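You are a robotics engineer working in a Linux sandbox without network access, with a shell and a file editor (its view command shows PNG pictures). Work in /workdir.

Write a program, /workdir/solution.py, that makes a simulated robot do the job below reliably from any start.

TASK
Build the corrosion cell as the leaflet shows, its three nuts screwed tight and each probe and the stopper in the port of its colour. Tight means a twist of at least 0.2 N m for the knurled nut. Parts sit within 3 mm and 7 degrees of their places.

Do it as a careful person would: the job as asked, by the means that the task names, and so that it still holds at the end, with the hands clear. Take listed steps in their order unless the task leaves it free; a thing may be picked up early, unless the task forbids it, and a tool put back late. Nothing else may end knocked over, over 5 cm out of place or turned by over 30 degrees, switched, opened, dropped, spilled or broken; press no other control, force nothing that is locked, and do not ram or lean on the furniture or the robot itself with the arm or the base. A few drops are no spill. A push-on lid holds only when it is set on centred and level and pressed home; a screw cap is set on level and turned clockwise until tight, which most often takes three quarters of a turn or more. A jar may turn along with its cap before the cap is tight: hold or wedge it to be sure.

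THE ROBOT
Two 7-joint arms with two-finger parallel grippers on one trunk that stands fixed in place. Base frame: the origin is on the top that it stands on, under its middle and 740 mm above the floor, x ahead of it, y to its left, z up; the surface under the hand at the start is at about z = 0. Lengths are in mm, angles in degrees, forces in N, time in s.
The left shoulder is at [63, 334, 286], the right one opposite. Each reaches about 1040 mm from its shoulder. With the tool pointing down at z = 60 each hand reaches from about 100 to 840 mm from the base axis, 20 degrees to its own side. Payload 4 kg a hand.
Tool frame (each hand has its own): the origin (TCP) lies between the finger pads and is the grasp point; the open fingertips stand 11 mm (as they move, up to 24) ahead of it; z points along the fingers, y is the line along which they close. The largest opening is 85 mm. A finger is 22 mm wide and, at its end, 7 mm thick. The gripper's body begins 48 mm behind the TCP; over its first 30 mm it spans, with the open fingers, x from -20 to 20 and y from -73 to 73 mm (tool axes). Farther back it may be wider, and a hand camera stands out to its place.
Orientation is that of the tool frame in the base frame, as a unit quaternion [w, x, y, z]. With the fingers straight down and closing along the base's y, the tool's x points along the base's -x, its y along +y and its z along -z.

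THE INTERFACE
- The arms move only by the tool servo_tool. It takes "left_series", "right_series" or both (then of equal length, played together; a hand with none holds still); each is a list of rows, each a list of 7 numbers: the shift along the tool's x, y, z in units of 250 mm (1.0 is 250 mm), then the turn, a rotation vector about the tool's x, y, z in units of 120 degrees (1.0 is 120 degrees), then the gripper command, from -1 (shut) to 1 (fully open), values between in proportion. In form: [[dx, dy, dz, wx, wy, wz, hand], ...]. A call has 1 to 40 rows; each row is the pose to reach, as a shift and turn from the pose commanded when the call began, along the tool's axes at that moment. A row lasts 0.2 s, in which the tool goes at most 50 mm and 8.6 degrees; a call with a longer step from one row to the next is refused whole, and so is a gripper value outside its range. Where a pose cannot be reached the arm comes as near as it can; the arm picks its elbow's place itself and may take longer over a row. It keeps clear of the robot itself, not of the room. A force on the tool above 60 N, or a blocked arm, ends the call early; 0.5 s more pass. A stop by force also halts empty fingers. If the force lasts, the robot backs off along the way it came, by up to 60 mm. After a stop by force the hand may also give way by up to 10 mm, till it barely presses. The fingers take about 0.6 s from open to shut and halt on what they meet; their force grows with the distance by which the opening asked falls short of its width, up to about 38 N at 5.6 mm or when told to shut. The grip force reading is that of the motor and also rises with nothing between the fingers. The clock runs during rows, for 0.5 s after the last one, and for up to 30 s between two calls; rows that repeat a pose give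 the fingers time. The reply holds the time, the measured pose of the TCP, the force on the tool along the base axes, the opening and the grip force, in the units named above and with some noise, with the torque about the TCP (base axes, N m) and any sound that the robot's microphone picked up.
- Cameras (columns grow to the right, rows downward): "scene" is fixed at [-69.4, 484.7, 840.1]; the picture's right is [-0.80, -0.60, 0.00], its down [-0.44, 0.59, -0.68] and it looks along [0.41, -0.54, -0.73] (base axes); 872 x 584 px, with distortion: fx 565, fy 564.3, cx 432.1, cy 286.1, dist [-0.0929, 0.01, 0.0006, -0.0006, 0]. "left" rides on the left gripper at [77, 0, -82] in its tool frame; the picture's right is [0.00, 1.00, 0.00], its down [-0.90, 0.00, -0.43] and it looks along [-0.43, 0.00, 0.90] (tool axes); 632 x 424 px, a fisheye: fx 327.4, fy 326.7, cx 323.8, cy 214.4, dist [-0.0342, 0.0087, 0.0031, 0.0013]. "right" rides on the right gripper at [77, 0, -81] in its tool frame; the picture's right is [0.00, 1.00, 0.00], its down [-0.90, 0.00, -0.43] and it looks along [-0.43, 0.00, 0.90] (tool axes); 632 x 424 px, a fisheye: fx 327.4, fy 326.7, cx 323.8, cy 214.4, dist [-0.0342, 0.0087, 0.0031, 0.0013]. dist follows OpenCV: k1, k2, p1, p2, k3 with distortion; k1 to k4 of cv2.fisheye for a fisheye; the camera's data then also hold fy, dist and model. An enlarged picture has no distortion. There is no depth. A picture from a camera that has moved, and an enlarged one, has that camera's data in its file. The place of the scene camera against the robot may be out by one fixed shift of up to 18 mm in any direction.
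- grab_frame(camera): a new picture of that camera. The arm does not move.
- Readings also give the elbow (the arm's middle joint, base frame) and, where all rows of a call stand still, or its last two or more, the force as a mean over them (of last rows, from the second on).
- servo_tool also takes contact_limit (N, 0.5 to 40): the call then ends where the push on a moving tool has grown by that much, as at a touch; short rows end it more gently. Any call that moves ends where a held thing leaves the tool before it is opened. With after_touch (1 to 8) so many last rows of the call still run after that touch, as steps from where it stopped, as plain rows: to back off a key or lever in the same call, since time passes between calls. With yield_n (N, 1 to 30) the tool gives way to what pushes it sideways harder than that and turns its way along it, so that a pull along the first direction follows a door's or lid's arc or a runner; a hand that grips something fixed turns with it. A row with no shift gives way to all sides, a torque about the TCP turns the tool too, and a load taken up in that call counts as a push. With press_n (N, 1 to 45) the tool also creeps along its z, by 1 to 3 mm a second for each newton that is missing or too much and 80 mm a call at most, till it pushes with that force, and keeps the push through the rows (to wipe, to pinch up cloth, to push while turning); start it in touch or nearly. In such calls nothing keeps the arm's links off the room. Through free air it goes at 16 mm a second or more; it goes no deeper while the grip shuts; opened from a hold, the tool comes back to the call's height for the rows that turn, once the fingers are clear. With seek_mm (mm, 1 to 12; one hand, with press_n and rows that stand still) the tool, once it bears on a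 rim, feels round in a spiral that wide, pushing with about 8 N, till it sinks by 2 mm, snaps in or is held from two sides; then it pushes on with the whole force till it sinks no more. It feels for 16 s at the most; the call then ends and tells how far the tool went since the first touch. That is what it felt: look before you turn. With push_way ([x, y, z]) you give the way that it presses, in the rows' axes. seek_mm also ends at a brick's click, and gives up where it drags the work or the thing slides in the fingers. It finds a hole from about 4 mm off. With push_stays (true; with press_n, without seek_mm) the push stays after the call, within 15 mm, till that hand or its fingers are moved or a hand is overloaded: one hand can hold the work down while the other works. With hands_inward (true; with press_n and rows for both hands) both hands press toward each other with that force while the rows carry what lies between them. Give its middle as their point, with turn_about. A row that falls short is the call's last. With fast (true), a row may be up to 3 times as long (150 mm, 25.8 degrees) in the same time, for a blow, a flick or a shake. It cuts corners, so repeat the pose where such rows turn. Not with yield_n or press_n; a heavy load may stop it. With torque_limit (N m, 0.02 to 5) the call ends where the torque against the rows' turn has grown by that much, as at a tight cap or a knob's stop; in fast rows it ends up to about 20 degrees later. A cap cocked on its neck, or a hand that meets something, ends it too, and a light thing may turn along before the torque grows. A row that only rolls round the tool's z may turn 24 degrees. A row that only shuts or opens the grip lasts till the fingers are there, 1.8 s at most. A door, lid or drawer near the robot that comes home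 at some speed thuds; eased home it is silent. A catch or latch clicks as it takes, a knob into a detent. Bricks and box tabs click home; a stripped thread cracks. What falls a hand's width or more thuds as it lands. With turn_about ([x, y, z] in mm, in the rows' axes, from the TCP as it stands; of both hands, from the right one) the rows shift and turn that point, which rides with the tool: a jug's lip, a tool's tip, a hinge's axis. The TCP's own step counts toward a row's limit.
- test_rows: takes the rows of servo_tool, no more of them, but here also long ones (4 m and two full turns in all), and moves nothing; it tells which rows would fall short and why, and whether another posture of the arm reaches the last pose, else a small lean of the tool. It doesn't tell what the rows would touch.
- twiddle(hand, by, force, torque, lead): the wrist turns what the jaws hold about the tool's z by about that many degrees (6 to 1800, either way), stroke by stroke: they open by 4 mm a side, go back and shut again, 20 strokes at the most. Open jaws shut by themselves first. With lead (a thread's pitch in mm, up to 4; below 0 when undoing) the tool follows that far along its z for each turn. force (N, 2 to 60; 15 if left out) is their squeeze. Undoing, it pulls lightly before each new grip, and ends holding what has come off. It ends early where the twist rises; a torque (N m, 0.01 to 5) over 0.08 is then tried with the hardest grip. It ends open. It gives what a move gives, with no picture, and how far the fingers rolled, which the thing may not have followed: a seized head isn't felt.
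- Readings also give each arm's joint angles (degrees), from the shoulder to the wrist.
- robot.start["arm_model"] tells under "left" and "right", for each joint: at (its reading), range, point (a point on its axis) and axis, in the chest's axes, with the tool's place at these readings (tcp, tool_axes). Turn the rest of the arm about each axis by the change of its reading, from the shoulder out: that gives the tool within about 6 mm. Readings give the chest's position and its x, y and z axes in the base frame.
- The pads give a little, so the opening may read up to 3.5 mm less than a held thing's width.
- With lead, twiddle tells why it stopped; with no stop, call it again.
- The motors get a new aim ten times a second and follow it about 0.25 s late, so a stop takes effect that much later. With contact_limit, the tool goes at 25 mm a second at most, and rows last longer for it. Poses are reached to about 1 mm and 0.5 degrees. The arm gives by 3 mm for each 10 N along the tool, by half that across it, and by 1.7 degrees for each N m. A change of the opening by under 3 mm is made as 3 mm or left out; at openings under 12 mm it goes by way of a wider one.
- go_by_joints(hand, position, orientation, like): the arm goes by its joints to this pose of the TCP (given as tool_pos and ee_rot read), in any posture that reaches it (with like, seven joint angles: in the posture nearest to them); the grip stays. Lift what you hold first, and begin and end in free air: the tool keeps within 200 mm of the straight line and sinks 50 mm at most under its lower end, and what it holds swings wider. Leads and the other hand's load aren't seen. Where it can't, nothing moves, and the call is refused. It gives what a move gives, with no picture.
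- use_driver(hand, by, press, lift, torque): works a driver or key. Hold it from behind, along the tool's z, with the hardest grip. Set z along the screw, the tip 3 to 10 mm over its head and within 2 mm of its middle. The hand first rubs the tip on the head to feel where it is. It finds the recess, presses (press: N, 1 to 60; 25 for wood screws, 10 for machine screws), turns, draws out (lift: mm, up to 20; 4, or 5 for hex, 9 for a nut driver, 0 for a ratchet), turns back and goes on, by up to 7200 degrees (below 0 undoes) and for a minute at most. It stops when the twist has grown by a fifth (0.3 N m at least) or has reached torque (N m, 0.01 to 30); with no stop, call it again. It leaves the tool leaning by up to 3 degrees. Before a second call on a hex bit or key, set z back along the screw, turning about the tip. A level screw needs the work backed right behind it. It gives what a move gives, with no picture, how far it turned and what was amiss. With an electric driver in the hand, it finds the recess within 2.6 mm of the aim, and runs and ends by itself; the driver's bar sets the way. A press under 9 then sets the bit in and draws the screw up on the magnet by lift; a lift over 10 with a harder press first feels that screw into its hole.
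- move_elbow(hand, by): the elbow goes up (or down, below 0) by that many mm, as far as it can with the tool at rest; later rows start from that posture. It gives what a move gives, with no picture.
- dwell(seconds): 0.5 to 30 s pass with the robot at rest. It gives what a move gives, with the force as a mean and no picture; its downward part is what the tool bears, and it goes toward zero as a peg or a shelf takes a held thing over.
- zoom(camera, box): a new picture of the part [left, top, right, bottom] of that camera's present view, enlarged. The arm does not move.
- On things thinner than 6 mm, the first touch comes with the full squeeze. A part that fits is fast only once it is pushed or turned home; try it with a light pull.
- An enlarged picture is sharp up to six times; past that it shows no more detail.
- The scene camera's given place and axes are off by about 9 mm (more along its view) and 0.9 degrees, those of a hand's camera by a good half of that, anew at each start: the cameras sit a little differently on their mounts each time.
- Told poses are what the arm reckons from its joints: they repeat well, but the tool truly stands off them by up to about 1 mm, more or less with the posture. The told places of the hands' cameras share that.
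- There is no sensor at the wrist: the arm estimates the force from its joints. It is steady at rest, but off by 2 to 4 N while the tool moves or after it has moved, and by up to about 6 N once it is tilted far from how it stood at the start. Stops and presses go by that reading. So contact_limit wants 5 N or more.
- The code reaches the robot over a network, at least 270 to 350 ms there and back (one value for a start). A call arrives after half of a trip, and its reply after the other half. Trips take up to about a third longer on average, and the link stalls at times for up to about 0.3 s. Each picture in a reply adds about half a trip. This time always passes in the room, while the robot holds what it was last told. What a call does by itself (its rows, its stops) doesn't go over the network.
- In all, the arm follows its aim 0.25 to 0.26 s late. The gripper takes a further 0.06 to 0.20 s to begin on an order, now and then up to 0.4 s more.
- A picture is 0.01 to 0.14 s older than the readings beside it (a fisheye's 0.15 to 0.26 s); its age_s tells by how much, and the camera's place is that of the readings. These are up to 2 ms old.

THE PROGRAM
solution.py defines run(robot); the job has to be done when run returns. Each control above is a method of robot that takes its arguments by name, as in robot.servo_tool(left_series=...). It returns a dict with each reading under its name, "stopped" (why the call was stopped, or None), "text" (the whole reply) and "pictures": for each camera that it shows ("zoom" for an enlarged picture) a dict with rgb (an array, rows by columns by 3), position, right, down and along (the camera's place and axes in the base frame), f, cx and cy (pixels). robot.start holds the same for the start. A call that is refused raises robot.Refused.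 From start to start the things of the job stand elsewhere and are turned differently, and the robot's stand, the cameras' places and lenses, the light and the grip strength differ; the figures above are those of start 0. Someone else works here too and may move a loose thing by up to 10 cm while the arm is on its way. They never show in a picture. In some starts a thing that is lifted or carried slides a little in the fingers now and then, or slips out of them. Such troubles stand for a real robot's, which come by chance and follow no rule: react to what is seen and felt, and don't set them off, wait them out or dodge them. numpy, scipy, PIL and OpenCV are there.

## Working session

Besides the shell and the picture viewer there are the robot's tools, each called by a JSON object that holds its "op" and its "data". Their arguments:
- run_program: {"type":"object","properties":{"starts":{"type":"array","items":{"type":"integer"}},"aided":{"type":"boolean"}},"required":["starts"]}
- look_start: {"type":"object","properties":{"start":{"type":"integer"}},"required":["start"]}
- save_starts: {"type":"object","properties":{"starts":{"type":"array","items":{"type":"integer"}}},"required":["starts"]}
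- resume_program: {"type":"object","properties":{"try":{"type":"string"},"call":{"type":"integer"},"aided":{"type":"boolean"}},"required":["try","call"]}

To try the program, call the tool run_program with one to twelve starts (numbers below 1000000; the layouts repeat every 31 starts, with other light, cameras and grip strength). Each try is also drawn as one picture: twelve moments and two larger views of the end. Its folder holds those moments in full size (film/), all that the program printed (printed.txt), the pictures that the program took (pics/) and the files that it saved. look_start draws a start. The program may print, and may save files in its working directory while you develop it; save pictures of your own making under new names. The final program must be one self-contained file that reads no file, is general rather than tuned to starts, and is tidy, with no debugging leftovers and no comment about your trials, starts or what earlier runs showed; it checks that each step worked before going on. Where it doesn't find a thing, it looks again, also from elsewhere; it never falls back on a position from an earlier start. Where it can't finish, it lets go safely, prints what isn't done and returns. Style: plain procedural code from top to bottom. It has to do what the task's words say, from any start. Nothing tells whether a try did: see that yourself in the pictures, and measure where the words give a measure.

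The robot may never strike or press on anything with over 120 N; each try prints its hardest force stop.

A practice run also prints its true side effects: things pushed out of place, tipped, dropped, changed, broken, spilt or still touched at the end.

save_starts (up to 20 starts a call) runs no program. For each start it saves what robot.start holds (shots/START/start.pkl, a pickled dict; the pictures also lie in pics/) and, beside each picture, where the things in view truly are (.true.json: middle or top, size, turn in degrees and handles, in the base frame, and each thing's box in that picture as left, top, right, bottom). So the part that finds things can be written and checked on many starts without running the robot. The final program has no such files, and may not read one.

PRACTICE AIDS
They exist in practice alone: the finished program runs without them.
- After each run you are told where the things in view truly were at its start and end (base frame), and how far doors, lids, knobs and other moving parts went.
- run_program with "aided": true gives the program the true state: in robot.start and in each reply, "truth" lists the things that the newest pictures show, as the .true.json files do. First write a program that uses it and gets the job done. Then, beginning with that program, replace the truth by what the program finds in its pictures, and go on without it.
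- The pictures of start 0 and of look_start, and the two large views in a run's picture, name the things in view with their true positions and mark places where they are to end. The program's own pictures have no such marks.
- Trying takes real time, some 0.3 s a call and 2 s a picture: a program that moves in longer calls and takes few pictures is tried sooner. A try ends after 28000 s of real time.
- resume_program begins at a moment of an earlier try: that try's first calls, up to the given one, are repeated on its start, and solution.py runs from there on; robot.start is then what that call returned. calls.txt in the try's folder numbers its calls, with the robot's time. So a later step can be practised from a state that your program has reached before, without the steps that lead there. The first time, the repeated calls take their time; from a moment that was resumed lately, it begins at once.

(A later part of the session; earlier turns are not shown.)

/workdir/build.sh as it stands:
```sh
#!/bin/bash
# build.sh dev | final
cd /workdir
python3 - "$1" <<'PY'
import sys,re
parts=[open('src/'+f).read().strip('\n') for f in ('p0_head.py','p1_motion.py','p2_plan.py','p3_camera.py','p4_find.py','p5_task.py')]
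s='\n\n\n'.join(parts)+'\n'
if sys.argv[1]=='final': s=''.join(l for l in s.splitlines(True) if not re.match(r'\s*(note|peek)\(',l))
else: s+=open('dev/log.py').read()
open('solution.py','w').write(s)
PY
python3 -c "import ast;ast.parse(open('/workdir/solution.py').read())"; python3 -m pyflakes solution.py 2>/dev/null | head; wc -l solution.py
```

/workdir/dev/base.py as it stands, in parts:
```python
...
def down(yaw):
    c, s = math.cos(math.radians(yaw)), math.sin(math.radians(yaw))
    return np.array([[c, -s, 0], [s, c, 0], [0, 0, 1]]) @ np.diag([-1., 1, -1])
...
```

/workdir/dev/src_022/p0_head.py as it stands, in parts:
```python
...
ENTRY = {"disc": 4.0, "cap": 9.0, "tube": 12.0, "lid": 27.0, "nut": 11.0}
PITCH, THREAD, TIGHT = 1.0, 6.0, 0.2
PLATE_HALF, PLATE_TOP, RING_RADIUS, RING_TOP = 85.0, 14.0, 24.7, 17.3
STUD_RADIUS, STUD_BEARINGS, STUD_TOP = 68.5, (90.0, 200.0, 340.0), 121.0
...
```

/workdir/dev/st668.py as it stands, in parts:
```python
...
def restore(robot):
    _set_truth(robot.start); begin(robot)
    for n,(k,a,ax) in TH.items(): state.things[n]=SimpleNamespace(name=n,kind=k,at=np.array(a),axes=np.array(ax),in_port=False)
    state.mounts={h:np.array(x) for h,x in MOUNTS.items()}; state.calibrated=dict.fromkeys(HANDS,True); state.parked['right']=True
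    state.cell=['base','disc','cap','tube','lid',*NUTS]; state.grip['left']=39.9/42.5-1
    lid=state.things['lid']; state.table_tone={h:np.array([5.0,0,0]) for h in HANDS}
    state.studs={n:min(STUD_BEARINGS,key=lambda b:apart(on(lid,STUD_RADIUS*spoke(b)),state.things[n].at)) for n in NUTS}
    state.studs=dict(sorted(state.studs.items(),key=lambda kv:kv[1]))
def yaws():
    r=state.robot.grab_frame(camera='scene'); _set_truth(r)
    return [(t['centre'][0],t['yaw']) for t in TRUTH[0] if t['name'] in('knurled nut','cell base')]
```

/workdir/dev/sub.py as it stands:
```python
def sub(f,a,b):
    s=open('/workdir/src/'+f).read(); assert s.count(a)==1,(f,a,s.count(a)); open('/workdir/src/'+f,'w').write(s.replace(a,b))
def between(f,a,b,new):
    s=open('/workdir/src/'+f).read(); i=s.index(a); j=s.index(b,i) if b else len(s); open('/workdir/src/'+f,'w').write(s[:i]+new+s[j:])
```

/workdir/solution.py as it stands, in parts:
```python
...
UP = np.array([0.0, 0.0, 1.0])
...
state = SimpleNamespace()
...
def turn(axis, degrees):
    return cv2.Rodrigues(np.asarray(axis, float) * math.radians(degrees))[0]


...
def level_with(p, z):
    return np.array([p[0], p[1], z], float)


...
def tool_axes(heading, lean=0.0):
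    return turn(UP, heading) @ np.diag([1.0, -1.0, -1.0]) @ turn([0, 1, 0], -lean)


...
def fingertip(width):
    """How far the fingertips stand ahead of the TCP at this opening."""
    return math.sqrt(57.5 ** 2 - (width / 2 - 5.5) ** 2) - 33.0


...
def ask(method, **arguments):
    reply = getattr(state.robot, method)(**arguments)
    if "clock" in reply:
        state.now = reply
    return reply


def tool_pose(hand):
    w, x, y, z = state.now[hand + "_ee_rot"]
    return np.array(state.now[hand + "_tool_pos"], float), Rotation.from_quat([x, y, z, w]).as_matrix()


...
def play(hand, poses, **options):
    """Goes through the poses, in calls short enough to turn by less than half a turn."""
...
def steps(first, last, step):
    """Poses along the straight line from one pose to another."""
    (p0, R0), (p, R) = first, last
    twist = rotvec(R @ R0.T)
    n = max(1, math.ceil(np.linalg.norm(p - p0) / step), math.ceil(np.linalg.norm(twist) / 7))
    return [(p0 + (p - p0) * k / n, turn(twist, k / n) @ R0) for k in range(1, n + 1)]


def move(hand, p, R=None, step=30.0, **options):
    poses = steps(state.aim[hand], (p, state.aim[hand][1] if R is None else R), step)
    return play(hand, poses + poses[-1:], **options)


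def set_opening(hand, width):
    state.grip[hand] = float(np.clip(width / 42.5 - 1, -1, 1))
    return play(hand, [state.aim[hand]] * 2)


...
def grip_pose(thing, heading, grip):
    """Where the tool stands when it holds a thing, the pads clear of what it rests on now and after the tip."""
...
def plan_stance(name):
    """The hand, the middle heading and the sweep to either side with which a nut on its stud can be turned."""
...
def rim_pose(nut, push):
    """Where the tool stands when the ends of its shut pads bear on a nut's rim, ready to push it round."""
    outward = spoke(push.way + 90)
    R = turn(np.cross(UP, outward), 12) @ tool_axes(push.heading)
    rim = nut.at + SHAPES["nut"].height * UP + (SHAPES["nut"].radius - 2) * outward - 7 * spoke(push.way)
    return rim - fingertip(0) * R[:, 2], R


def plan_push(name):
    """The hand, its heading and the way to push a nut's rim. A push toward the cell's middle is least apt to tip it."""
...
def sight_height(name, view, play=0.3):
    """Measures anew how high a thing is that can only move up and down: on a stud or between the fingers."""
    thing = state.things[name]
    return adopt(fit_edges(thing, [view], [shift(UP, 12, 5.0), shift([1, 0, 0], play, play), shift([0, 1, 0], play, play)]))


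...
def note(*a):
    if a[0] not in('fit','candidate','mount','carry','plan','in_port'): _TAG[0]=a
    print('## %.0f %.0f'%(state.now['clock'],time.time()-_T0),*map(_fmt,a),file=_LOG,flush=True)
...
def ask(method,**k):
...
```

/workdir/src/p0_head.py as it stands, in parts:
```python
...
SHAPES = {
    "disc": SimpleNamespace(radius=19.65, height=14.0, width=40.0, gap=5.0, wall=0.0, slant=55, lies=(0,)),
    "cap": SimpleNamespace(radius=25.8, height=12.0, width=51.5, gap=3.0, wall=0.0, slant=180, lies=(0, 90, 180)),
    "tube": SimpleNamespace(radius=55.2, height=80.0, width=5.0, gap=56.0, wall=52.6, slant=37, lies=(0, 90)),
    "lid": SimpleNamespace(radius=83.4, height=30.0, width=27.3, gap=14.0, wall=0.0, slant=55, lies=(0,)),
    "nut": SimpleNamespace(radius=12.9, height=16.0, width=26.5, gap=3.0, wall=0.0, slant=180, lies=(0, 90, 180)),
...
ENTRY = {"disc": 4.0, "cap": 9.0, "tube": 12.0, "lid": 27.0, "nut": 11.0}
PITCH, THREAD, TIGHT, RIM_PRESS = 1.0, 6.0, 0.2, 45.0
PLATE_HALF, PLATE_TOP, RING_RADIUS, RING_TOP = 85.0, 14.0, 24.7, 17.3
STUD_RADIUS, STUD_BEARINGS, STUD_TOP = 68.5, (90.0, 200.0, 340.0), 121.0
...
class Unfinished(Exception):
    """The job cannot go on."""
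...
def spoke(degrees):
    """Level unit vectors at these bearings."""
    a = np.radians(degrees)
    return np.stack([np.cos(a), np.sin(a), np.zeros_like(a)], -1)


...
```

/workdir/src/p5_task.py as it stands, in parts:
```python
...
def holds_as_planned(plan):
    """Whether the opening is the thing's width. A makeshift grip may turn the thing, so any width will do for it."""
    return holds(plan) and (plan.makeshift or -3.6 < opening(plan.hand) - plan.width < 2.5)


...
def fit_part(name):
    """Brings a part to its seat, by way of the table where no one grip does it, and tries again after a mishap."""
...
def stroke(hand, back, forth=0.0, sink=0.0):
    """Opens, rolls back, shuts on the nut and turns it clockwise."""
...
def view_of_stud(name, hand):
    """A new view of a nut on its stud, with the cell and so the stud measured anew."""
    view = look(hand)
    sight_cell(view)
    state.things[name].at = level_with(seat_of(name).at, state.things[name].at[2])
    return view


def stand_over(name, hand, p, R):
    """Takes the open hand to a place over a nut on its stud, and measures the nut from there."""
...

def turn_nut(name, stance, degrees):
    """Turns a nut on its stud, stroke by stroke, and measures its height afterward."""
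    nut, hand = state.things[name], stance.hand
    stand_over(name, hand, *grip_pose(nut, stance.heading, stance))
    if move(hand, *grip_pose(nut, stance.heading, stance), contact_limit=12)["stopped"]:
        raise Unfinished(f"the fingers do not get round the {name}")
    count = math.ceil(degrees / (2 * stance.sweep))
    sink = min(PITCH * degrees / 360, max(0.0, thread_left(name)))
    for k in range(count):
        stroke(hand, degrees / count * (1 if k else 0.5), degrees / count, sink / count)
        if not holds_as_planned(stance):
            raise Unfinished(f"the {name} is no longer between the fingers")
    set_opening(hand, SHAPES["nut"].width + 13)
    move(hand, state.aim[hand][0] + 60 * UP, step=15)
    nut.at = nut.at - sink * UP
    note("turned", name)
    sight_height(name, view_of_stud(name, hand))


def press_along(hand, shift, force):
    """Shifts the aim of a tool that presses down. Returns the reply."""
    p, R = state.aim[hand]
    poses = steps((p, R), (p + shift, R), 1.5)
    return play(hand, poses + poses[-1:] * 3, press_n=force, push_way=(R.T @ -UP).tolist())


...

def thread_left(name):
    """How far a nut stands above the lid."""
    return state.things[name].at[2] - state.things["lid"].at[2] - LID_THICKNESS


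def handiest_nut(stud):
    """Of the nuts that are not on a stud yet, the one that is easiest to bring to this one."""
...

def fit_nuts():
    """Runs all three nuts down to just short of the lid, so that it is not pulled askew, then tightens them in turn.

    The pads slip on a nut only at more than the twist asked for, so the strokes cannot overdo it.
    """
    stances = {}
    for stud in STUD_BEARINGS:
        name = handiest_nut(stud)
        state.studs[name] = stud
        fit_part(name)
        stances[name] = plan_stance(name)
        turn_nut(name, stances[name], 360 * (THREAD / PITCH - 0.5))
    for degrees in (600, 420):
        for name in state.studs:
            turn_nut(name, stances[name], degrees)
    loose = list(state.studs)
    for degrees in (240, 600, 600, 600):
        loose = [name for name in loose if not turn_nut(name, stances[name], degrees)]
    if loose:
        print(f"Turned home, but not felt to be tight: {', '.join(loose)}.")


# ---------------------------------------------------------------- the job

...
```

```bash
cd /workdir && grep -E "^## .* (rim|slid|unloaded|fit lid)|press_n|contact_limit" runs/035_start668/log.txt | sed 's/ Tz.* j / j /; s/, .push_way.*//' | cut -c1-170
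```

```text
## 1586 5 fit lid [308.06, 94.92, 94.7] [0.14, -0.16, -0.0] -98.85 0.00 0.95
   9 servo l [379.8, 66.6, 142.8] F [0.7, -0.4, 3.2] j [47, 30, 0, 100, 11, 57, -44] {'contact_limit': 8} ["stopped in row 8 (left hand): the force on the tool changed by
   10 servo l [379.9, 66.3, 142.3] F [-7.5, 5.3, 44.8] j [47, 30, 0, 100, 11, 58, -44] {'press_n': 45.0
## 1594 13 rim first nut [-0.04, -1.26, -2.11] -2.11
   11 servo l [379.2, 66.5, 142.2] F [12.1, 4.2, 45.3] j [48, 30, 1, 102, 12, 56, -45] {'press_n': 45.0
## 1597 20 slid first nut 12.00 0.72 [-11.27, -6.09, 45.3]
   12 servo l [377.3, 65.9, 142.7] F [27.0, 0.8, 45.1] j [48, 29, 1, 103, 13, 54, -46] {'press_n': 45.0
## 1600 26 slid first nut 23.28 2.50 [-26.52, -5.14, 45.1]
   13 servo l [367.8, 66.1, 142.2] F [28.3, -2.3, 44.3] j [50, 28, 1, 105, 13, 53, -48] {'press_n': 45.0
## 1602 32 slid first nut 32.78 11.91 [-28.3, -2.29, 44.3]
   14 servo l [369.1, 65.7, 142.3] F [-5.1, 1.1, 45.6] j [48, 29, 0, 102, 12, 56, -46] {'press_n': 45.0
## 1607 40 unloaded first nut [10.56, 2.33, 0.0] [5.21, -0.26, 45.6] 0.43
## 1626 53 fit lid [308.67, 96.88, 95.01] [0.6, 1.97, 0.31] -99.06 0.00 0.93
   25 servo r [310.1, 173.9, 144.2] F [-2.6, -1.3, 7.8] j [56, 48, -6, 64, -5, 75, 43] {'contact_limit': 8} 
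   26 servo r [310.0, 174.0, 143.7] F [-6.0, -11.4, 41.6] j [56, 48, -6, 64, -4, 76, 42] {'press_n': 45.0
## 1634 60 rim second nut [0.04, -0.21, -2.46] -1.01
   27 servo r [310.0, 173.5, 144.0] F [-8.1, 4.6, 45.9] j [55, 47, -6, 66, -5, 73, 43] {'press_n': 45.0
## 1637 67 slid second nut 12.00 0.49 [-6.08, -7.06, 45.9]
   28 servo r [310.8, 169.9, 143.9] F [-7.3, 17.8, 44.5] j [54, 46, -7, 69, -5, 71, 44] {'press_n': 45.0
## 1640 74 slid second nut 23.51 4.18 [-18.88, -3.72, 44.5]
   29 servo r [311.9, 166.1, 144.0] F [-7.9, 23.9, 43.0] j [54, 46, -7, 70, -6, 70, 45] {'press_n': 45.0
## 1643 82 slid second nut 31.33 8.12 [-24.98, -3.13, 43.0]
   30 servo r [312.0, 167.5, 143.6] F [-6.4, -13.0, 46.1] j [55, 48, -6, 66, -4, 74, 43] {'press_n': 45.0
## 1647 94 unloaded second nut [6.76, 0.71, -0.1] [11.52, -8.79, 46.1] 0.47
## 1660 106 fit lid [308.1, 96.06, 94.41] [-0.57, -0.82, -0.6] -99.05 0.00 0.99
   40 servo r [257.6, 37.4, 144.3] F [-1.0, -1.9, 1.9] j [72, 27, 2, 106, 14, 50, -19] {'contact_limit': 8} ["stopped in row 8 (right hand): the force on the tool changed
   41 servo r [257.5, 37.3, 143.5] F [-6.0, -12.6, 42.8] j [72, 27, 2, 106, 15, 49, -20] {'press_n': 45.0
## 1668 113 rim third nut [-0.06, -0.49, -2.11] -0.62
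   42 servo r [261.4, 44.2, 143.5] F [-9.6, -16.7, 45.0] j [72, 28, 2, 104, 14, 52, -19] {'press_n': 45.0
## 1671 120 slid third nut 12.00 7.93 [-19.26, 0.27, 45.0]
   43 servo r [261.3, 44.0, 143.5] F [-5.9, -11.6, 44.2] j [72, 28, 2, 104, 15, 51, -19] {'press_n': 45.0
## 1673 125 unloaded third nut [7.7, -0.06, 0.0] [-13.01, -0.48, 44.2] 0.08
## 1686 136 fit lid [308.24, 96.83, 94.83] [0.14, 0.77, 0.42] -99.09 0.00 0.92
   53 servo r [309.8, 173.3, 144.4] F [-2.5, -0.2, 2.8] j [56, 48, -6, 64, -5, 75, 42] {'contact_limit': 8} ["stopped in row 8 (right hand): the force on the tool changed
   54 servo r [309.8, 173.9, 143.7] F [-6.6, -9.0, 38.2] j [56, 48, -6, 64, -5, 75, 42] {'press_n': 45.0
## 1694 146 rim second nut [0.38, 1.09, 0.18] -0.84
   55 servo r [309.9, 173.2, 144.1] F [-8.0, 6.2, 45.8] j [55, 47, -6, 67, -5, 73, 43] {'press_n': 45.0
## 1697 153 slid second nut 12.00 0.71 [-7.61, -6.67, 45.8]
   56 servo r [311.1, 168.1, 144.2] F [-8.6, 17.0, 45.0] j [54, 46, -7, 69, -5, 70, 44] {'press_n': 45.0
## 1700 160 slid second nut 23.29 5.94 [-18.33, -5.19, 45.0]
   57 servo r [312.2, 164.3, 144.0] F [-8.1, 20.0, 45.4] j [54, 45, -7, 70, -6, 70, 45] {'press_n': 45.0
## 1702 167 slid second nut 29.35 9.88 [-21.18, -4.13, 45.4]
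   58 servo r [312.4, 165.2, 143.7] F [-8.1, -9.1, 45.8] j [55, 47, -7, 67, -4, 74, 44] {'press_n': 45.0
## 1706 178 unloaded second nut [9.04, 0.89, 0.0] [7.38, -9.69, 45.8] 0.37
## 1719 189 fit lid [308.12, 95.98, 94.42] [-0.12, -0.86, -0.41] -99.06 0.00 0.99
   68 servo r [257.3, 37.3, 144.1] F [-1.0, -2.1, 0.5] j [72, 27, 2, 106, 14, 50, -19] {'contact_limit': 8} ["stopped in row 8 (right hand): the force on the tool changed
   69 servo r [257.3, 37.4, 143.6] F [-6.0, -11.9, 42.7] j [72, 27, 2, 106, 15, 49, -20] {'press_n': 45.0
## 1727 197 rim third nut [-0.34, 0.56, 0.09] -0.52
   70 servo r [260.9, 44.6, 143.5] F [-10.1, -16.5, 45.3] j [72, 28, 2, 103, 14, 52, -19] {'press_n': 45.0
## 1730 205 slid third nut 12.00 8.04 [-19.33, 0.8, 45.3]
   71 servo r [260.8, 44.4, 143.6] F [-5.0, -9.9, 44.6] j [72, 28, 2, 104, 15, 51, -19] {'press_n': 45.0
## 1732 210 unloaded third nut [7.82, 0.34, 0.0] [-11.08, -0.44, 44.6] 0.11
## 1745 221 fit lid [308.61, 96.96, 94.97] [0.49, 0.98, 0.55] -99.09 0.00 0.92
   81 servo r [309.6, 173.2, 144.3] F [0.3, 1.1, 2.0] j [56, 48, -4, 64, -6, 76, 44] {'contact_limit': 8} ["stopped in row 8 (right hand): the force on the tool changed b
   82 servo r [310.0, 174.4, 143.8] F [-3.5, -7.3, 37.1] j [57, 48, -5, 64, -6, 76, 43] {'press_n': 45.0
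## 1752 230 rim second nut [0.3, 1.3, -0.04] -0.87
   83 servo r [309.8, 173.8, 144.0] F [-4.7, 9.0, 44.3] j [56, 47, -5, 67, -6, 73, 44] {'press_n': 45.0
## 1756 238 slid second nut 12.00 0.55 [-9.75, -2.83, 44.3]
   84 servo r [311.3, 167.3, 143.9] F [-6.9, 16.9, 44.2] j [55, 46, -6, 69, -6, 71, 46] {'press_n': 45.0
## 1759 245 slid second nut 23.45 7.22 [-17.93, -3.43, 44.2]
   85 servo r [311.6, 167.9, 143.9] F [-5.3, -7.9, 45.4] j [56, 48, -5, 66, -6, 74, 44] {'press_n': 45.0
## 1762 254 unloaded second nut [6.69, 0.29, 0.1] [6.7, -6.75, 45.4] 0.32
## 1775 265 fit lid [308.09, 96.0, 94.63] [-0.52, -0.96, -0.34] -99.06 0.00 0.99
   95 servo r [257.8, 36.7, 144.4] F [-0.2, -0.9, 0.4] j [71, 27, 1, 106, 15, 50, -19] {'contact_limit': 8} ["stopped in row 7 (right hand): the force on the tool changed
   96 servo r [257.5, 36.9, 143.6] F [-5.8, -12.9, 44.5] j [71, 27, 1, 107, 16, 49, -20] {'press_n': 45.0
## 1783 274 rim third nut [-0.11, 0.09, -0.21] -0.73
   97 servo r [258.4, 38.3, 143.7] F [-14.3, -22.8, 44.7] j [71, 28, 1, 104, 15, 52, -19] {'press_n': 45.0
## 1786 282 slid third nut 12.00 1.66 [-26.87, 1.6, 44.7]
   98 servo r [259.4, 40.4, 144.0] F [-18.2, -20.3, 44.3] j [71, 29, 0, 102, 15, 54, -19] {'press_n': 45.0
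## 1789 289 slid third nut 22.34 3.98 [-26.54, 6.22, 44.3]
   99 servo r [270.8, 63.5, 128.5] F [-8.3, -10.9, 32.3] j [70, 32, 1, 101, 15, 50, -19] {'press_n': 45.0
## 1792 299 slid third nut 30.36 29.72 [-13.55, 2.05, 32.3]
   100 servo r [270.8, 63.5, 128.5] F [-9.4, -13.1, 46.2] j [70, 32, 1, 101, 15, 50, -19] {'press_n': 45.0
## 1793 310 unloaded third nut [29.72, 1.1, -15.1] [-16.0, 1.96, 46.2] -0.03
```

```bash
cd /workdir && cat > dev/exp_press.py <<'E'

def run(robot):
    restore(robot); hand='left'
    try:
        c=np.array([293.8,162.5,0]); R=tool_axes(-78.); g=level_with(c,104+fingertip(26.5))
        move(hand,g+70*UP,R); print(yaws())
        for force,sweep in ((20,30),(45,30),(45,30),(45,60),(45,60)):
            Ra=R@turn(UP,-sweep/2)
            move(hand,g+30*UP,Ra); move(hand,g+3*UP,Ra,step=8); set_opening(hand,0); p1,R1=state.aim[hand]
            r=play(hand,[(p1,R1)]*8,press_n=force); t0=tool_pose(hand)[0]; print('on lid',(t0-g).round(1),r['left_wrist_force'],r['left_width'],end=' ')
            p1,R1=state.aim[hand]
            r=play(hand,[(p1,R1@turn(UP,a)) for a in np.arange(3,sweep+1,3)],press_n=force)
            print('press',force,sweep,'went',((tool_pose(hand)[0]-t0)@R).round(1),'F',r['left_wrist_force'],r['left_torque'],r['left_width'],r['left_grasp_force'],r['stopped'])
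            set_opening(hand,40); move(hand,state.aim[hand][0]+30*UP,step=6); print('    ',yaws())
    except Exception:
        traceback.print_exc(file=_LOG); _LOG.flush(); print('CRASH')
    note('end')
E
./build.sh dev; cat dev/st668.py dev/exp_press.py >> solution.py
```

```text
1937 solution.py
```

{"op": "resume_program", "data": {"try": "025_start668", "call": 632, "aided": true}}

```text
start 668: the program ran to its end; ended at 1659 s after 42 calls; force stops 0; side effects: none; picture: runs/036_start668/film.png
truly, at the start (base frame, mm): cell base middle [308.0, 95.0, 61.0], turned -99.0 degrees; polished sample disc middle [227.0, 461.0, 7.0], turned -123.0 degrees; masking cap middle [353.0, 458.0, 6.0], turned -111.0 degrees; cell tube middle [225.0, 312.0, 40.0], turned 12.0 degrees; cell lid middle [504.0, 349.0, 15.0], turned 10.0 degrees; graphite electrode middle [328.0, -91.0, 84.0], turned -162.0 degrees; graphite electrode middle [310.0, -202.0, 84.0], turned -162.0 degrees; gas tube middle [294.0, -155.0, 82.0], turned -162.0 degrees; temperature probe middle [359.0, -186.0, 88.0], turned -162.0 degrees; port stopper middle [279.0, -107.0, 105.0], turned -162.0 degrees; reference electrode middle [344.0, -139.0, 72.0], turned -162.0 degrees; knurled nut middle [125.0, 42.0, 8.0], turned -130.0 degrees; knurled nut middle [342.0, -342.0, 8.0], turned 9.0 degrees; knurled nut middle [157.0, -88.0, 8.0], turned 13.0 degrees; electrode holder middle [319.0, -147.0, 50.0], turned -72.0 degrees; leaflet middle [587.0, -74.0, 133.0], turned -84.0 degrees
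truly, at the end (base frame, mm): cell base middle [308.0, 95.0, 61.0], turned -99.0 degrees; polished sample disc middle [307.0, 95.0, 21.0], turned 126.0 degrees; masking cap middle [307.0, 96.0, 25.0], turned 168.0 degrees; cell tube middle [308.0, 96.0, 54.0], turned 22.0 degrees; cell lid middle [316.0, 94.0, 109.0], turned -99.0 degrees; graphite electrode middle [328.0, -91.0, 84.0], turned -162.0 degrees; graphite electrode middle [310.0, -202.0, 84.0], turned -162.0 degrees; gas tube middle [294.0, -155.0, 82.0], turned -162.0 degrees; temperature probe middle [359.0, -186.0, 88.0], turned -162.0 degrees; port stopper middle [279.0, -107.0, 105.0], turned -162.0 degrees; reference electrode middle [344.0, -139.0, 72.0], turned -162.0 degrees; knurled nut middle [274.0, 35.0, 112.0], turned -162.0 degrees; knurled nut middle [294.0, 163.0, 112.0], turned 52.0 degrees; knurled nut middle [376.0, 85.0, 112.0], turned -13.0 degrees; electrode holder middle [319.0, -147.0, 50.0], turned -72.0 degrees; steel coupon middle [309.0, -665.0, 116.0], turned -89.0 degrees
[(308.0, -99.0), (274.0, -165.0), (294.0, 70.0), (376.0, -12.0)]
on lid [ 0.4 -1.1 -0.5] [0.7, 2.1, 18.0] 26.5 press 20 30 went [ 1.7  1.  -0.1] F [-3.7, -2.1, 21.4] [-0.27, 0.34, 0.26] 26.5 20.7 None
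     [(308.0, -99.0), (274.0, -164.0), (294.0, 61.0), (376.0, -12.0)]
on lid [ 0.3 -0.4 -0.5] [-4.5, 6.5, 44.4] 26.9 press 45 30 went [5.5 1.8 0. ] F [-9.2, -6.5, 46.7] [0.22, 0.6, 0.34] 26.9 20.8 None
     [(308.0, -99.0), (274.0, -164.0), (294.0, 59.0), (376.0, -13.0)]
on lid [ 0.4 -0.3 -0.5] [-1.0, 6.8, 44.4] 26.9 press 45 30 went [5.8 2.1 0. ] F [-7.4, -6.0, 43.0] [0.06, 0.5, 0.35] 26.9 21.4 None
     [(308.0, -99.0), (274.0, -164.0), (294.0, 58.0), (376.0, -13.0)]
on lid [ 0.7 -0.3 -0.6] [-2.3, 7.9, 46.3] 26.9 press 45 60 went [8.8 6.  0.1] F [-15.0, -11.3, 45.1] [-0.23, 0.55, 0.42] 26.5 20.5 None
     [(308.0, -99.0), (274.0, -163.0), (294.0, 53.0), (376.0, -13.0)]
on lid [ 0.7 -0.3 -0.6] [-0.6, 8.7, 43.3] 26.9 press 45 60 went [ 8.3  5.5 -0.1] F [-13.6, -9.8, 47.6] [-0.24, 0.71, 0.36] 26.5 20.6 None
     [(308.0, -99.0), (274.0, -162.0), (294.0, 52.0), (376.0, -13.0)]
```

```bash
cd /workdir && python3 - <<'E'
import sys; sys.path.insert(0,'dev')
from sub import *
between('p5_task.py','def turn_nut(name, stance, degrees):','def thread_left(name):','''def press_along(hand, shift, force, roll=0.0):
    """Shifts and rolls the aim of a tool that presses down. The arm is springy, so the tool lags behind."""
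    p, R = state.aim[hand]
    poses = steps((p, R), (p + shift, R @ turn(UP, roll)), 2)
    return play(hand, poses + poses[-1:] * 2, press_n=force, push_way=(R.T @ -UP).tolist())


def press_home(hand):
    """Turns a gripped nut on while the fingertips press the lid down beside it, so that even a weak grip gets it tight."""
    force = float(np.clip(LID_PRESS - state.now[hand + "_grasp_force"], 15, 45))
    middle, spring = tool_pose(hand)[0], np.zeros(3)
    for roll in (0, 0, 10, 10, 10, 10, 10, 10):
        drift = level_with(middle - tool_pose(hand)[0], 0)
        spring += drift
        if press_along(hand, drift, force, roll)["stopped"]:
            return
        note("home", roll, (tool_pose(hand)[0] - middle) @ tool_pose(hand)[1], spring, np.array(state.now[hand + "_wrist_force"]))
    set_opening(hand, SHAPES["nut"].width + 13)
    press_along(hand, -spring, 5)


def turn_nut(name, stance, degrees, home=False):
    """Turns a nut on its stud, stroke by stroke, and measures its height afterward."""
    nut, hand = state.things[name], stance.hand
    stand_over(name, hand, *grip_pose(nut, stance.heading, stance))
    if move(hand, *grip_pose(nut, stance.heading, stance), contact_limit=12)["stopped"]:
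        raise Unfinished(f"the fingers do not get round the {name}")
    count = math.ceil(degrees / (2 * stance.sweep))
    sweep, sink = degrees / count, min(PITCH * degrees / 360, max(0.0, thread_left(name)))
    for k in range(count):
        stroke(hand, sweep if k else sweep / 2, sweep, sink / count)
        if not holds_as_planned(stance):
            raise Unfinished(f"the {name} is no longer between the fingers")
    if home:
        stroke(hand, sweep / 2 + 30)
        press_home(hand)
    set_opening(hand, SHAPES["nut"].width + 13)
    move(hand, state.aim[hand][0] + 60 * UP, step=15)
    nut.at = nut.at - sink * UP
    note("turned", name)
    sight_height(name, view_of_stud(name, hand))


def push_nut(name):
    """Presses the shut fingertips on a nut's rim and pushes it round. Tells whether it is down and bears the twist asked for."""
    nut, push = state.things[name], plan_push(name)
    hand, along = push.hand, spoke(push.way)
    stand_over(name, hand, *rim_pose(nut, push))
    p, R = rim_pose(nut, push)
    set_opening(hand, 0)
    move(hand, p + 8 * UP, R, step=15)
    move(hand, p - 6 * UP, R, step=2, contact_limit=8)
    reply = press_along(hand, 0 * along, RIM_PRESS)
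    start, pushed, slid, twist = tool_pose(hand)[0], 0.0, 0.0, 0.0
    nut.at = nut.at + (start[2] - p[2]) * UP
    note("rim", name, push, start - p, thread_left(name))
    while not reply["stopped"] and twist < 1.4 * TIGHT and slid < 6 and pushed < 40:
        reply = press_along(hand, 4 * along, RIM_PRESS)
        pushed, slid = pushed + 4, (tool_pose(hand)[0] - start) @ along
        twist = max(twist, -along @ reply[hand + "_wrist_force"] * SHAPES["nut"].radius / 1000)
        note("slid", name, pushed, slid, np.array(reply[hand + "_wrist_force"]) @ np.array([along, spoke(push.way + 90), UP]).T)
    if not reply["stopped"]:
        press_along(hand, (slid - pushed) * along, RIM_PRESS)
    move(hand, state.aim[hand][0] + 60 * UP, step=6)
    note("pushed", name, twist)
    return twist >= TIGHT and abs(thread_left(name)) < THREAD / 2


''')
between('p5_task.py','def fit_nuts():','# ---------------------------------------------------------------- the job','''def fit_nuts():
    """Runs all three nuts down to just short of the lid, so that it is not pulled askew, then tightens them in turn."""
    stances = {}
    for stud in STUD_BEARINGS:
        name = handiest_nut(stud)
        state.studs[name] = stud
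        fit_part(name)
        stances[name] = plan_stance(name)
        turn_nut(name, stances[name], 360 * THREAD / PITCH - 120)
    loose = list(state.studs)
    for name in loose:
        turn_nut(name, stances[name], 540)
    for degrees in (180, 720, 720, 720):
        for name in loose:
            turn_nut(name, stances[name], degrees, home=True)
        loose = [name for name in loose if not push_nut(name)]
    if loose:
        print(f"Turned home, but not felt to be tight: {', '.join(loose)}.")


''')
sub('p0_head.py','PITCH, THREAD, TIGHT, RIM_PRESS = 1.0, 6.0, 0.2, 45.0','PITCH, THREAD, TIGHT = 1.0, 6.0, 0.2\nRIM_PRESS, LID_PRESS = 45.0, 60.0  # In N. The grip force counts toward the press on the lid.')
E
cat > dev/exp_press.py <<'E'

def run(robot):
    restore(robot)
    try:
        print(yaws())
        for n in state.studs:
            turn_nut(n,plan_stance(n),60,home=True); print(n,yaws())
        for n in state.studs:
            print(n,push_nut(n),yaws())
    except Exception:
        traceback.print_exc(file=_LOG); _LOG.flush(); print('CRASH')
    note('end')
E
./build.sh dev; cat dev/st668.py dev/exp_press.py >> solution.py
```

```text
1953 solution.py
```

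{"op": "resume_program", "data": {"try": "025_start668", "call": 632, "aided": true}}

```text
start 668: the program ran to its end; ended at 1812 s after 130 calls; force stops 0; side effects: none; picture: runs/037_start668/film.png
truly, at the start (base frame, mm): cell base middle [308.0, 95.0, 61.0], turned -99.0 degrees; polished sample disc middle [227.0, 461.0, 7.0], turned -123.0 degrees; masking cap middle [353.0, 458.0, 6.0], turned -111.0 degrees; cell tube middle [225.0, 312.0, 40.0], turned 12.0 degrees; cell lid middle [504.0, 349.0, 15.0], turned 10.0 degrees; graphite electrode middle [328.0, -91.0, 84.0], turned -162.0 degrees; graphite electrode middle [310.0, -202.0, 84.0], turned -162.0 degrees; gas tube middle [294.0, -155.0, 82.0], turned -162.0 degrees; temperature probe middle [359.0, -186.0, 88.0], turned -162.0 degrees; port stopper middle [279.0, -107.0, 105.0], turned -162.0 degrees; reference electrode middle [344.0, -139.0, 72.0], turned -162.0 degrees; knurled nut middle [125.0, 42.0, 8.0], turned -130.0 degrees; knurled nut middle [342.0, -342.0, 8.0], turned 9.0 degrees; knurled nut middle [157.0, -88.0, 8.0], turned 13.0 degrees; electrode holder middle [319.0, -147.0, 50.0], turned -72.0 degrees; leaflet middle [587.0, -74.0, 133.0], turned -84.0 degrees
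truly, at the end (base frame, mm): cell base middle [308.0, 95.0, 61.0], turned -99.0 degrees; polished sample disc middle [307.0, 96.0, 21.0], turned 126.0 degrees; masking cap middle [307.0, 96.0, 25.0], turned 168.0 degrees; cell tube middle [308.0, 96.0, 54.0], turned 22.0 degrees; cell lid middle [316.0, 94.0, 109.0], turned -99.0 degrees; graphite electrode middle [328.0, -91.0, 84.0], turned -162.0 degrees; graphite electrode middle [310.0, -202.0, 84.0], turned -162.0 degrees; gas tube middle [294.0, -155.0, 82.0], turned -162.0 degrees; temperature probe middle [359.0, -186.0, 88.0], turned -162.0 degrees; port stopper middle [279.0, -107.0, 105.0], turned -162.0 degrees; reference electrode middle [344.0, -139.0, 72.0], turned -162.0 degrees; knurled nut middle [274.0, 35.0, 112.0], turned -173.0 degrees; knurled nut middle [294.0, 163.0, 112.0], turned 59.0 degrees; knurled nut middle [376.0, 85.0, 112.0], turned -11.0 degrees; electrode holder middle [319.0, -147.0, 50.0], turned -72.0 degrees; leaflet middle [587.0, -74.0, 133.0], turned -84.0 degrees
[(308.0, -99.0), (274.0, -165.0), (294.0, 70.0), (376.0, -12.0)]
first nut [(308.0, -99.0), (274.0, -163.0), (294.0, 72.0), (376.0, -11.0)]
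second nut [(308.0, -99.0), (274.0, -162.0), (294.0, 58.0), (376.0, -11.0)]
third nut [(308.0, -99.0), (274.0, -172.0), (294.0, 59.0), (376.0, -11.0)]
first nut True [(308.0, -99.0), (274.0, -172.0), (294.0, 59.0), (376.0, -11.0)]
second nut True [(308.0, -99.0), (274.0, -172.0), (294.0, 59.0), (376.0, -11.0)]
third nut True [(308.0, -99.0), (274.0, -173.0), (294.0, 59.0), (376.0, -11.0)]
```

```bash
cd /workdir && grep -E "^## .* (rim|slid|pushed|home|turned)|stopped in|Error" runs/037_start668/log.txt | grep -v "changed by as much" | cut -c1-170
```

```text
## 1603 27 home 0 [1.38, -0.12, 4.11] [0.0, 0.0, 0.0] [-5.9, -4.6, 26.1]
## 1604 38 home 0 [1.39, -0.01, 4.21] [-0.1, -1.4, 0.0] [-7.4, -7.1, 39.6]
## 1606 50 home 10 [1.2, -0.1, 4.01] [-0.3, -2.8, 0.0] [-6.6, -5.2, 38.9]
## 1608 62 home 10 [1.55, 0.01, 4.02] [-0.6, -4.0, 0.0] [-5.6, -2.5, 39.5]
## 1609 75 home 10 [0.86, 0.17, 4.21] [-1.4, -5.4, 0.0] [-4.6, -0.3, 40.2]
## 1611 88 home 10 [1.66, 0.31, 3.73] [-2.1, -6.0, 0.0] [-2.2, 2.0, 37.8]
## 1612 101 home 10 [1.86, 0.25, 3.94] [-3.6, -6.9, 0.0] [-1.0, 4.1, 39.1]
## 1614 114 home 10 [3.27, 0.43, 3.6] [-5.4, -7.7, 0.0] [2.9, 4.2, 39.2]
## 1622 151 turned first nut
## 1645 174 home 0 [1.27, 0.1, 5.01] [0.0, 0.0, 0.0] [-5.4, -5.7, 21.6]
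## 1646 186 home 0 [1.26, 0.09, 5.01] [-0.1, -1.3, 0.0] [-6.3, -7.8, 38.7]
## 1648 198 home 10 [1.43, 0.26, 5.01] [-0.2, -2.6, 0.0] [-4.5, -7.5, 38.4]
## 1649 211 home 10 [0.91, 0.38, 5.02] [-0.7, -4.0, 0.0] [-2.4, -4.0, 38.3]
## 1651 223 home 10 [1.18, 0.65, 4.93] [-1.4, -4.8, 0.0] [-3.0, -1.6, 36.6]
## 1652 236 home 10 [1.99, 1.01, 4.95] [-2.6, -5.6, 0.0] [-1.6, -1.7, 40.4]
## 1654 247 home 10 [2.79, 1.08, 4.87] [-4.7, -6.6, 0.0] [2.8, 0.3, 37.6]
## 1656 259 home 10 [3.13, 1.12, 4.81] [-7.6, -7.7, 0.0] [8.6, 3.2, 38.6]
## 1663 292 turned second nut
## 1686 315 home 0 [0.58, -0.0, 4.4] [0.0, 0.0, 0.0] [-4.5, -4.6, 27.7]
## 1687 326 home 0 [0.58, -0.0, 4.4] [0.0, -0.6, 0.0] [-5.9, -7.9, 40.3]
## 1689 338 home 10 [0.82, 0.16, 4.4] [0.0, -1.2, 0.0] [-3.8, -6.3, 38.3]
## 1690 351 home 10 [0.75, 0.14, 4.31] [-0.3, -2.0, 0.0] [-6.2, -5.8, 40.9]
## 1692 368 home 10 [1.45, 0.19, 4.31] [-0.7, -2.7, 0.0] [-3.6, -2.2, 39.7]
## 1693 385 home 10 [1.44, 0.59, 4.22] [-1.6, -3.9, 0.0] [-2.3, -1.5, 38.5]
## 1695 400 home 10 [2.37, 0.54, 4.14] [-3.0, -4.7, 0.0] [1.7, -0.8, 38.8]
## 1696 416 home 10 [1.95, 0.87, 4.14] [-5.2, -5.9, 0.0] [4.1, 1.4, 39.5]
## 1703 456 turned third nut
## 1729 479 rim first nut {hand=left way=170.81 heading=350.81 cost=2.09} [0.4, -0.88, -3.16] -1.99
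## 1730 485 slid first nut 4.00 0.20 [1.31, -3.74, 44.0]
## 1732 490 slid first nut 8.00 0.41 [-4.92, -3.43, 44.3]
## 1734 496 slid first nut 12.00 0.66 [-11.84, -3.23, 44.5]
## 1735 501 slid first nut 16.00 0.94 [-19.09, -4.1, 44.6]
## 1737 506 slid first nut 20.00 2.45 [-23.58, -3.92, 43.2]
## 1743 522 pushed first nut 0.30
## 1767 545 rim second nut {hand=right way=-78.86 heading=101.14 cost=2.11} [-0.3, 0.75, -2.58] -0.81
## 1769 551 slid second nut 4.00 0.10 [2.83, -9.42, 44.4]
## 1770 557 slid second nut 8.00 0.39 [-3.72, -7.01, 44.1]
## 1772 562 slid second nut 12.00 0.59 [-9.1, -6.36, 44.1]
## 1773 566 slid second nut 16.00 0.86 [-16.24, -5.36, 44.0]
## 1775 571 slid second nut 20.00 2.78 [-18.61, -5.51, 43.6]
## 1777 575 slid second nut 24.00 5.72 [-20.09, -3.18, 42.5]
## 1778 580 slid second nut 28.00 10.35 [-18.64, -2.55, 43.4]
## 1784 597 pushed second nut 0.26
## 1802 616 rim third nut {hand=right way=60.91 heading=60.91 cost=1.73} [-0.35, 0.09, -2.13] -0.48
## 1804 621 slid third nut 4.00 0.67 [-20.49, 1.65, 44.9]
## 1805 625 slid third nut 8.00 4.22 [-21.2, 1.71, 44.9]
## 1807 630 slid third nut 12.00 8.64 [-19.84, 2.12, 43.2]
## 1812 639 pushed third nut 0.27
```

```bash
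cd /workdir && python3 - <<'E'
import sys; sys.path.insert(0,'dev')
from sub import *
between('p5_task.py','def press_home(hand):','def turn_nut(','''def press_home(hand, back):
    """A stroke in which the fingertips press the lid down beside the nut, so that even a weak grip gets the nut tight."""
    stroke(hand, back)
    force = float(np.clip(LID_PRESS - state.now[hand + "_grasp_force"], 15, 45))
    (p, R), spring = state.aim[hand], np.zeros(3)
    for roll in (0, 0, 10, 10, 10, 10, 10, 10):
        drift = level_with(p - tool_pose(hand)[0], 0)  # A fingertip that sticks drags the tool aside.
        spring += drift
        if press_along(hand, drift, force, roll)["stopped"]:
            break
        note("home", roll, (tool_pose(hand)[0] - p) @ tool_pose(hand)[1], spring, np.array(state.now[hand + "_wrist_force"]))
    set_opening(hand, SHAPES["nut"].width + 13)
    press_along(hand, -spring, 5)
    for _ in range(2):
        move(hand, p, R @ turn(UP, 60), step=4)


''')
sub('p5_task.py','''        stroke(hand, sweep / 2 + 30)
        press_home(hand)
''','''        press_home(hand, sweep / 2 + 30)
        press_home(hand, 60)
''')
sub('p5_task.py','abs(thread_left(name)) < THREAD / 2','-THREAD < thread_left(name) < THREAD / 2')
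sub('p0_head.py','LID_PRESS = 45.0, 60.0','LID_PRESS = 45.0, 68.0')
E
cat > dev/exp_press.py <<'E'

_ph=press_home
def press_home(hand,back):
    _ph(hand,back); print('  ',yaws())
def run(robot):
    restore(robot)
    try:
        print(yaws())
        for n in state.studs:
            print(n); turn_nut(n,plan_stance(n),60,home=True)
        for n in list(state.studs)[1:]:
            print(n); turn_nut(n,plan_stance(n),60,home=True)
        for k in range(4): ask('dwell',seconds=30)
        print(yaws())
    except Exception:
        traceback.print_exc(file=_LOG); _LOG.flush(); print('CRASH')
    note('end')
E
./build.sh dev; cat dev/st668.py dev/exp_press.py >> solution.py
```

```text
1956 solution.py
```

{"op": "resume_program", "data": {"try": "025_start668", "call": 632, "aided": true}}

```text
start 668: the program ran to its end; ended at 2041 s after 207 calls; force stops 0; side effects: none; picture: runs/038_start668/film.png
truly, at the start (base frame, mm): cell base middle [308.0, 95.0, 61.0], turned -99.0 degrees; polished sample disc middle [227.0, 461.0, 7.0], turned -123.0 degrees; masking cap middle [353.0, 458.0, 6.0], turned -111.0 degrees; cell tube middle [225.0, 312.0, 40.0], turned 12.0 degrees; cell lid middle [504.0, 349.0, 15.0], turned 10.0 degrees; graphite electrode middle [328.0, -91.0, 84.0], turned -162.0 degrees; graphite electrode middle [310.0, -202.0, 84.0], turned -162.0 degrees; gas tube middle [294.0, -155.0, 82.0], turned -162.0 degrees; temperature probe middle [359.0, -186.0, 88.0], turned -162.0 degrees; port stopper middle [279.0, -107.0, 105.0], turned -162.0 degrees; reference electrode middle [344.0, -139.0, 72.0], turned -162.0 degrees; knurled nut middle [125.0, 42.0, 8.0], turned -130.0 degrees; knurled nut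 middle [342.0, -342.0, 8.0], turned 9.0 degrees; knurled nut middle [157.0, -88.0, 8.0], turned 13.0 degrees; electrode holder middle [319.0, -147.0, 50.0], turned -72.0 degrees; leaflet middle [587.0, -74.0, 133.0], turned -84.0 degrees
truly, at the end (base frame, mm): cell base middle [308.0, 95.0, 61.0], turned -99.0 degrees; polished sample disc middle [307.0, 96.0, 21.0], turned 126.0 degrees; masking cap middle [307.0, 96.0, 25.0], turned 168.0 degrees; cell tube middle [308.0, 96.0, 54.0], turned 22.0 degrees; cell lid middle [316.0, 94.0, 109.0], turned -99.0 degrees; graphite electrode middle [328.0, -91.0, 84.0], turned -162.0 degrees; graphite electrode middle [310.0, -202.0, 84.0], turned -162.0 degrees; gas tube middle [294.0, -155.0, 82.0], turned -162.0 degrees; temperature probe middle [359.0, -186.0, 88.0], turned -162.0 degrees; port stopper middle [279.0, -107.0, 105.0], turned -162.0 degrees; reference electrode middle [344.0, -139.0, 72.0], turned -162.0 degrees; knurled nut middle [274.0, 35.0, 112.0], turned -178.0 degrees; knurled nut middle [294.0, 163.0, 112.0], turned 56.0 degrees; knurled nut middle [376.0, 85.0, 112.0], turned -9.0 degrees; electrode holder middle [319.0, -147.0, 50.0], turned -72.0 degrees; leaflet middle [587.0, -74.0, 133.0], turned -84.0 degrees
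[(308.0, -99.0), (274.0, -165.0), (294.0, 70.0), (376.0, -12.0)]
first nut
   [(308.0, -99.0), (274.0, -163.0), (294.0, 71.0), (376.0, -12.0)]
   [(308.0, -99.0), (274.0, -161.0), (294.0, 73.0), (376.0, -12.0)]
second nut
   [(308.0, -99.0), (274.0, -158.0), (294.0, 61.0), (376.0, -10.0)]
   [(308.0, -99.0), (274.0, -157.0), (294.0, 55.0), (376.0, -10.0)]
third nut
   [(308.0, -99.0), (274.0, -172.0), (294.0, 55.0), (376.0, -10.0)]
   [(308.0, -99.0), (274.0, -175.0), (294.0, 56.0), (376.0, -10.0)]
second nut
   [(308.0, -99.0), (274.0, -174.0), (294.0, 56.0), (376.0, -10.0)]
   [(308.0, -99.0), (274.0, -173.0), (294.0, 56.0), (376.0, -9.0)]
third nut
   [(308.0, -99.0), (274.0, -175.0), (294.0, 56.0), (376.0, -9.0)]
   [(308.0, -99.0), (274.0, -178.0), (294.0, 56.0), (376.0, -9.0)]
[(308.0, -99.0), (274.0, -178.0), (294.0, 56.0), (376.0, -9.0)]
```

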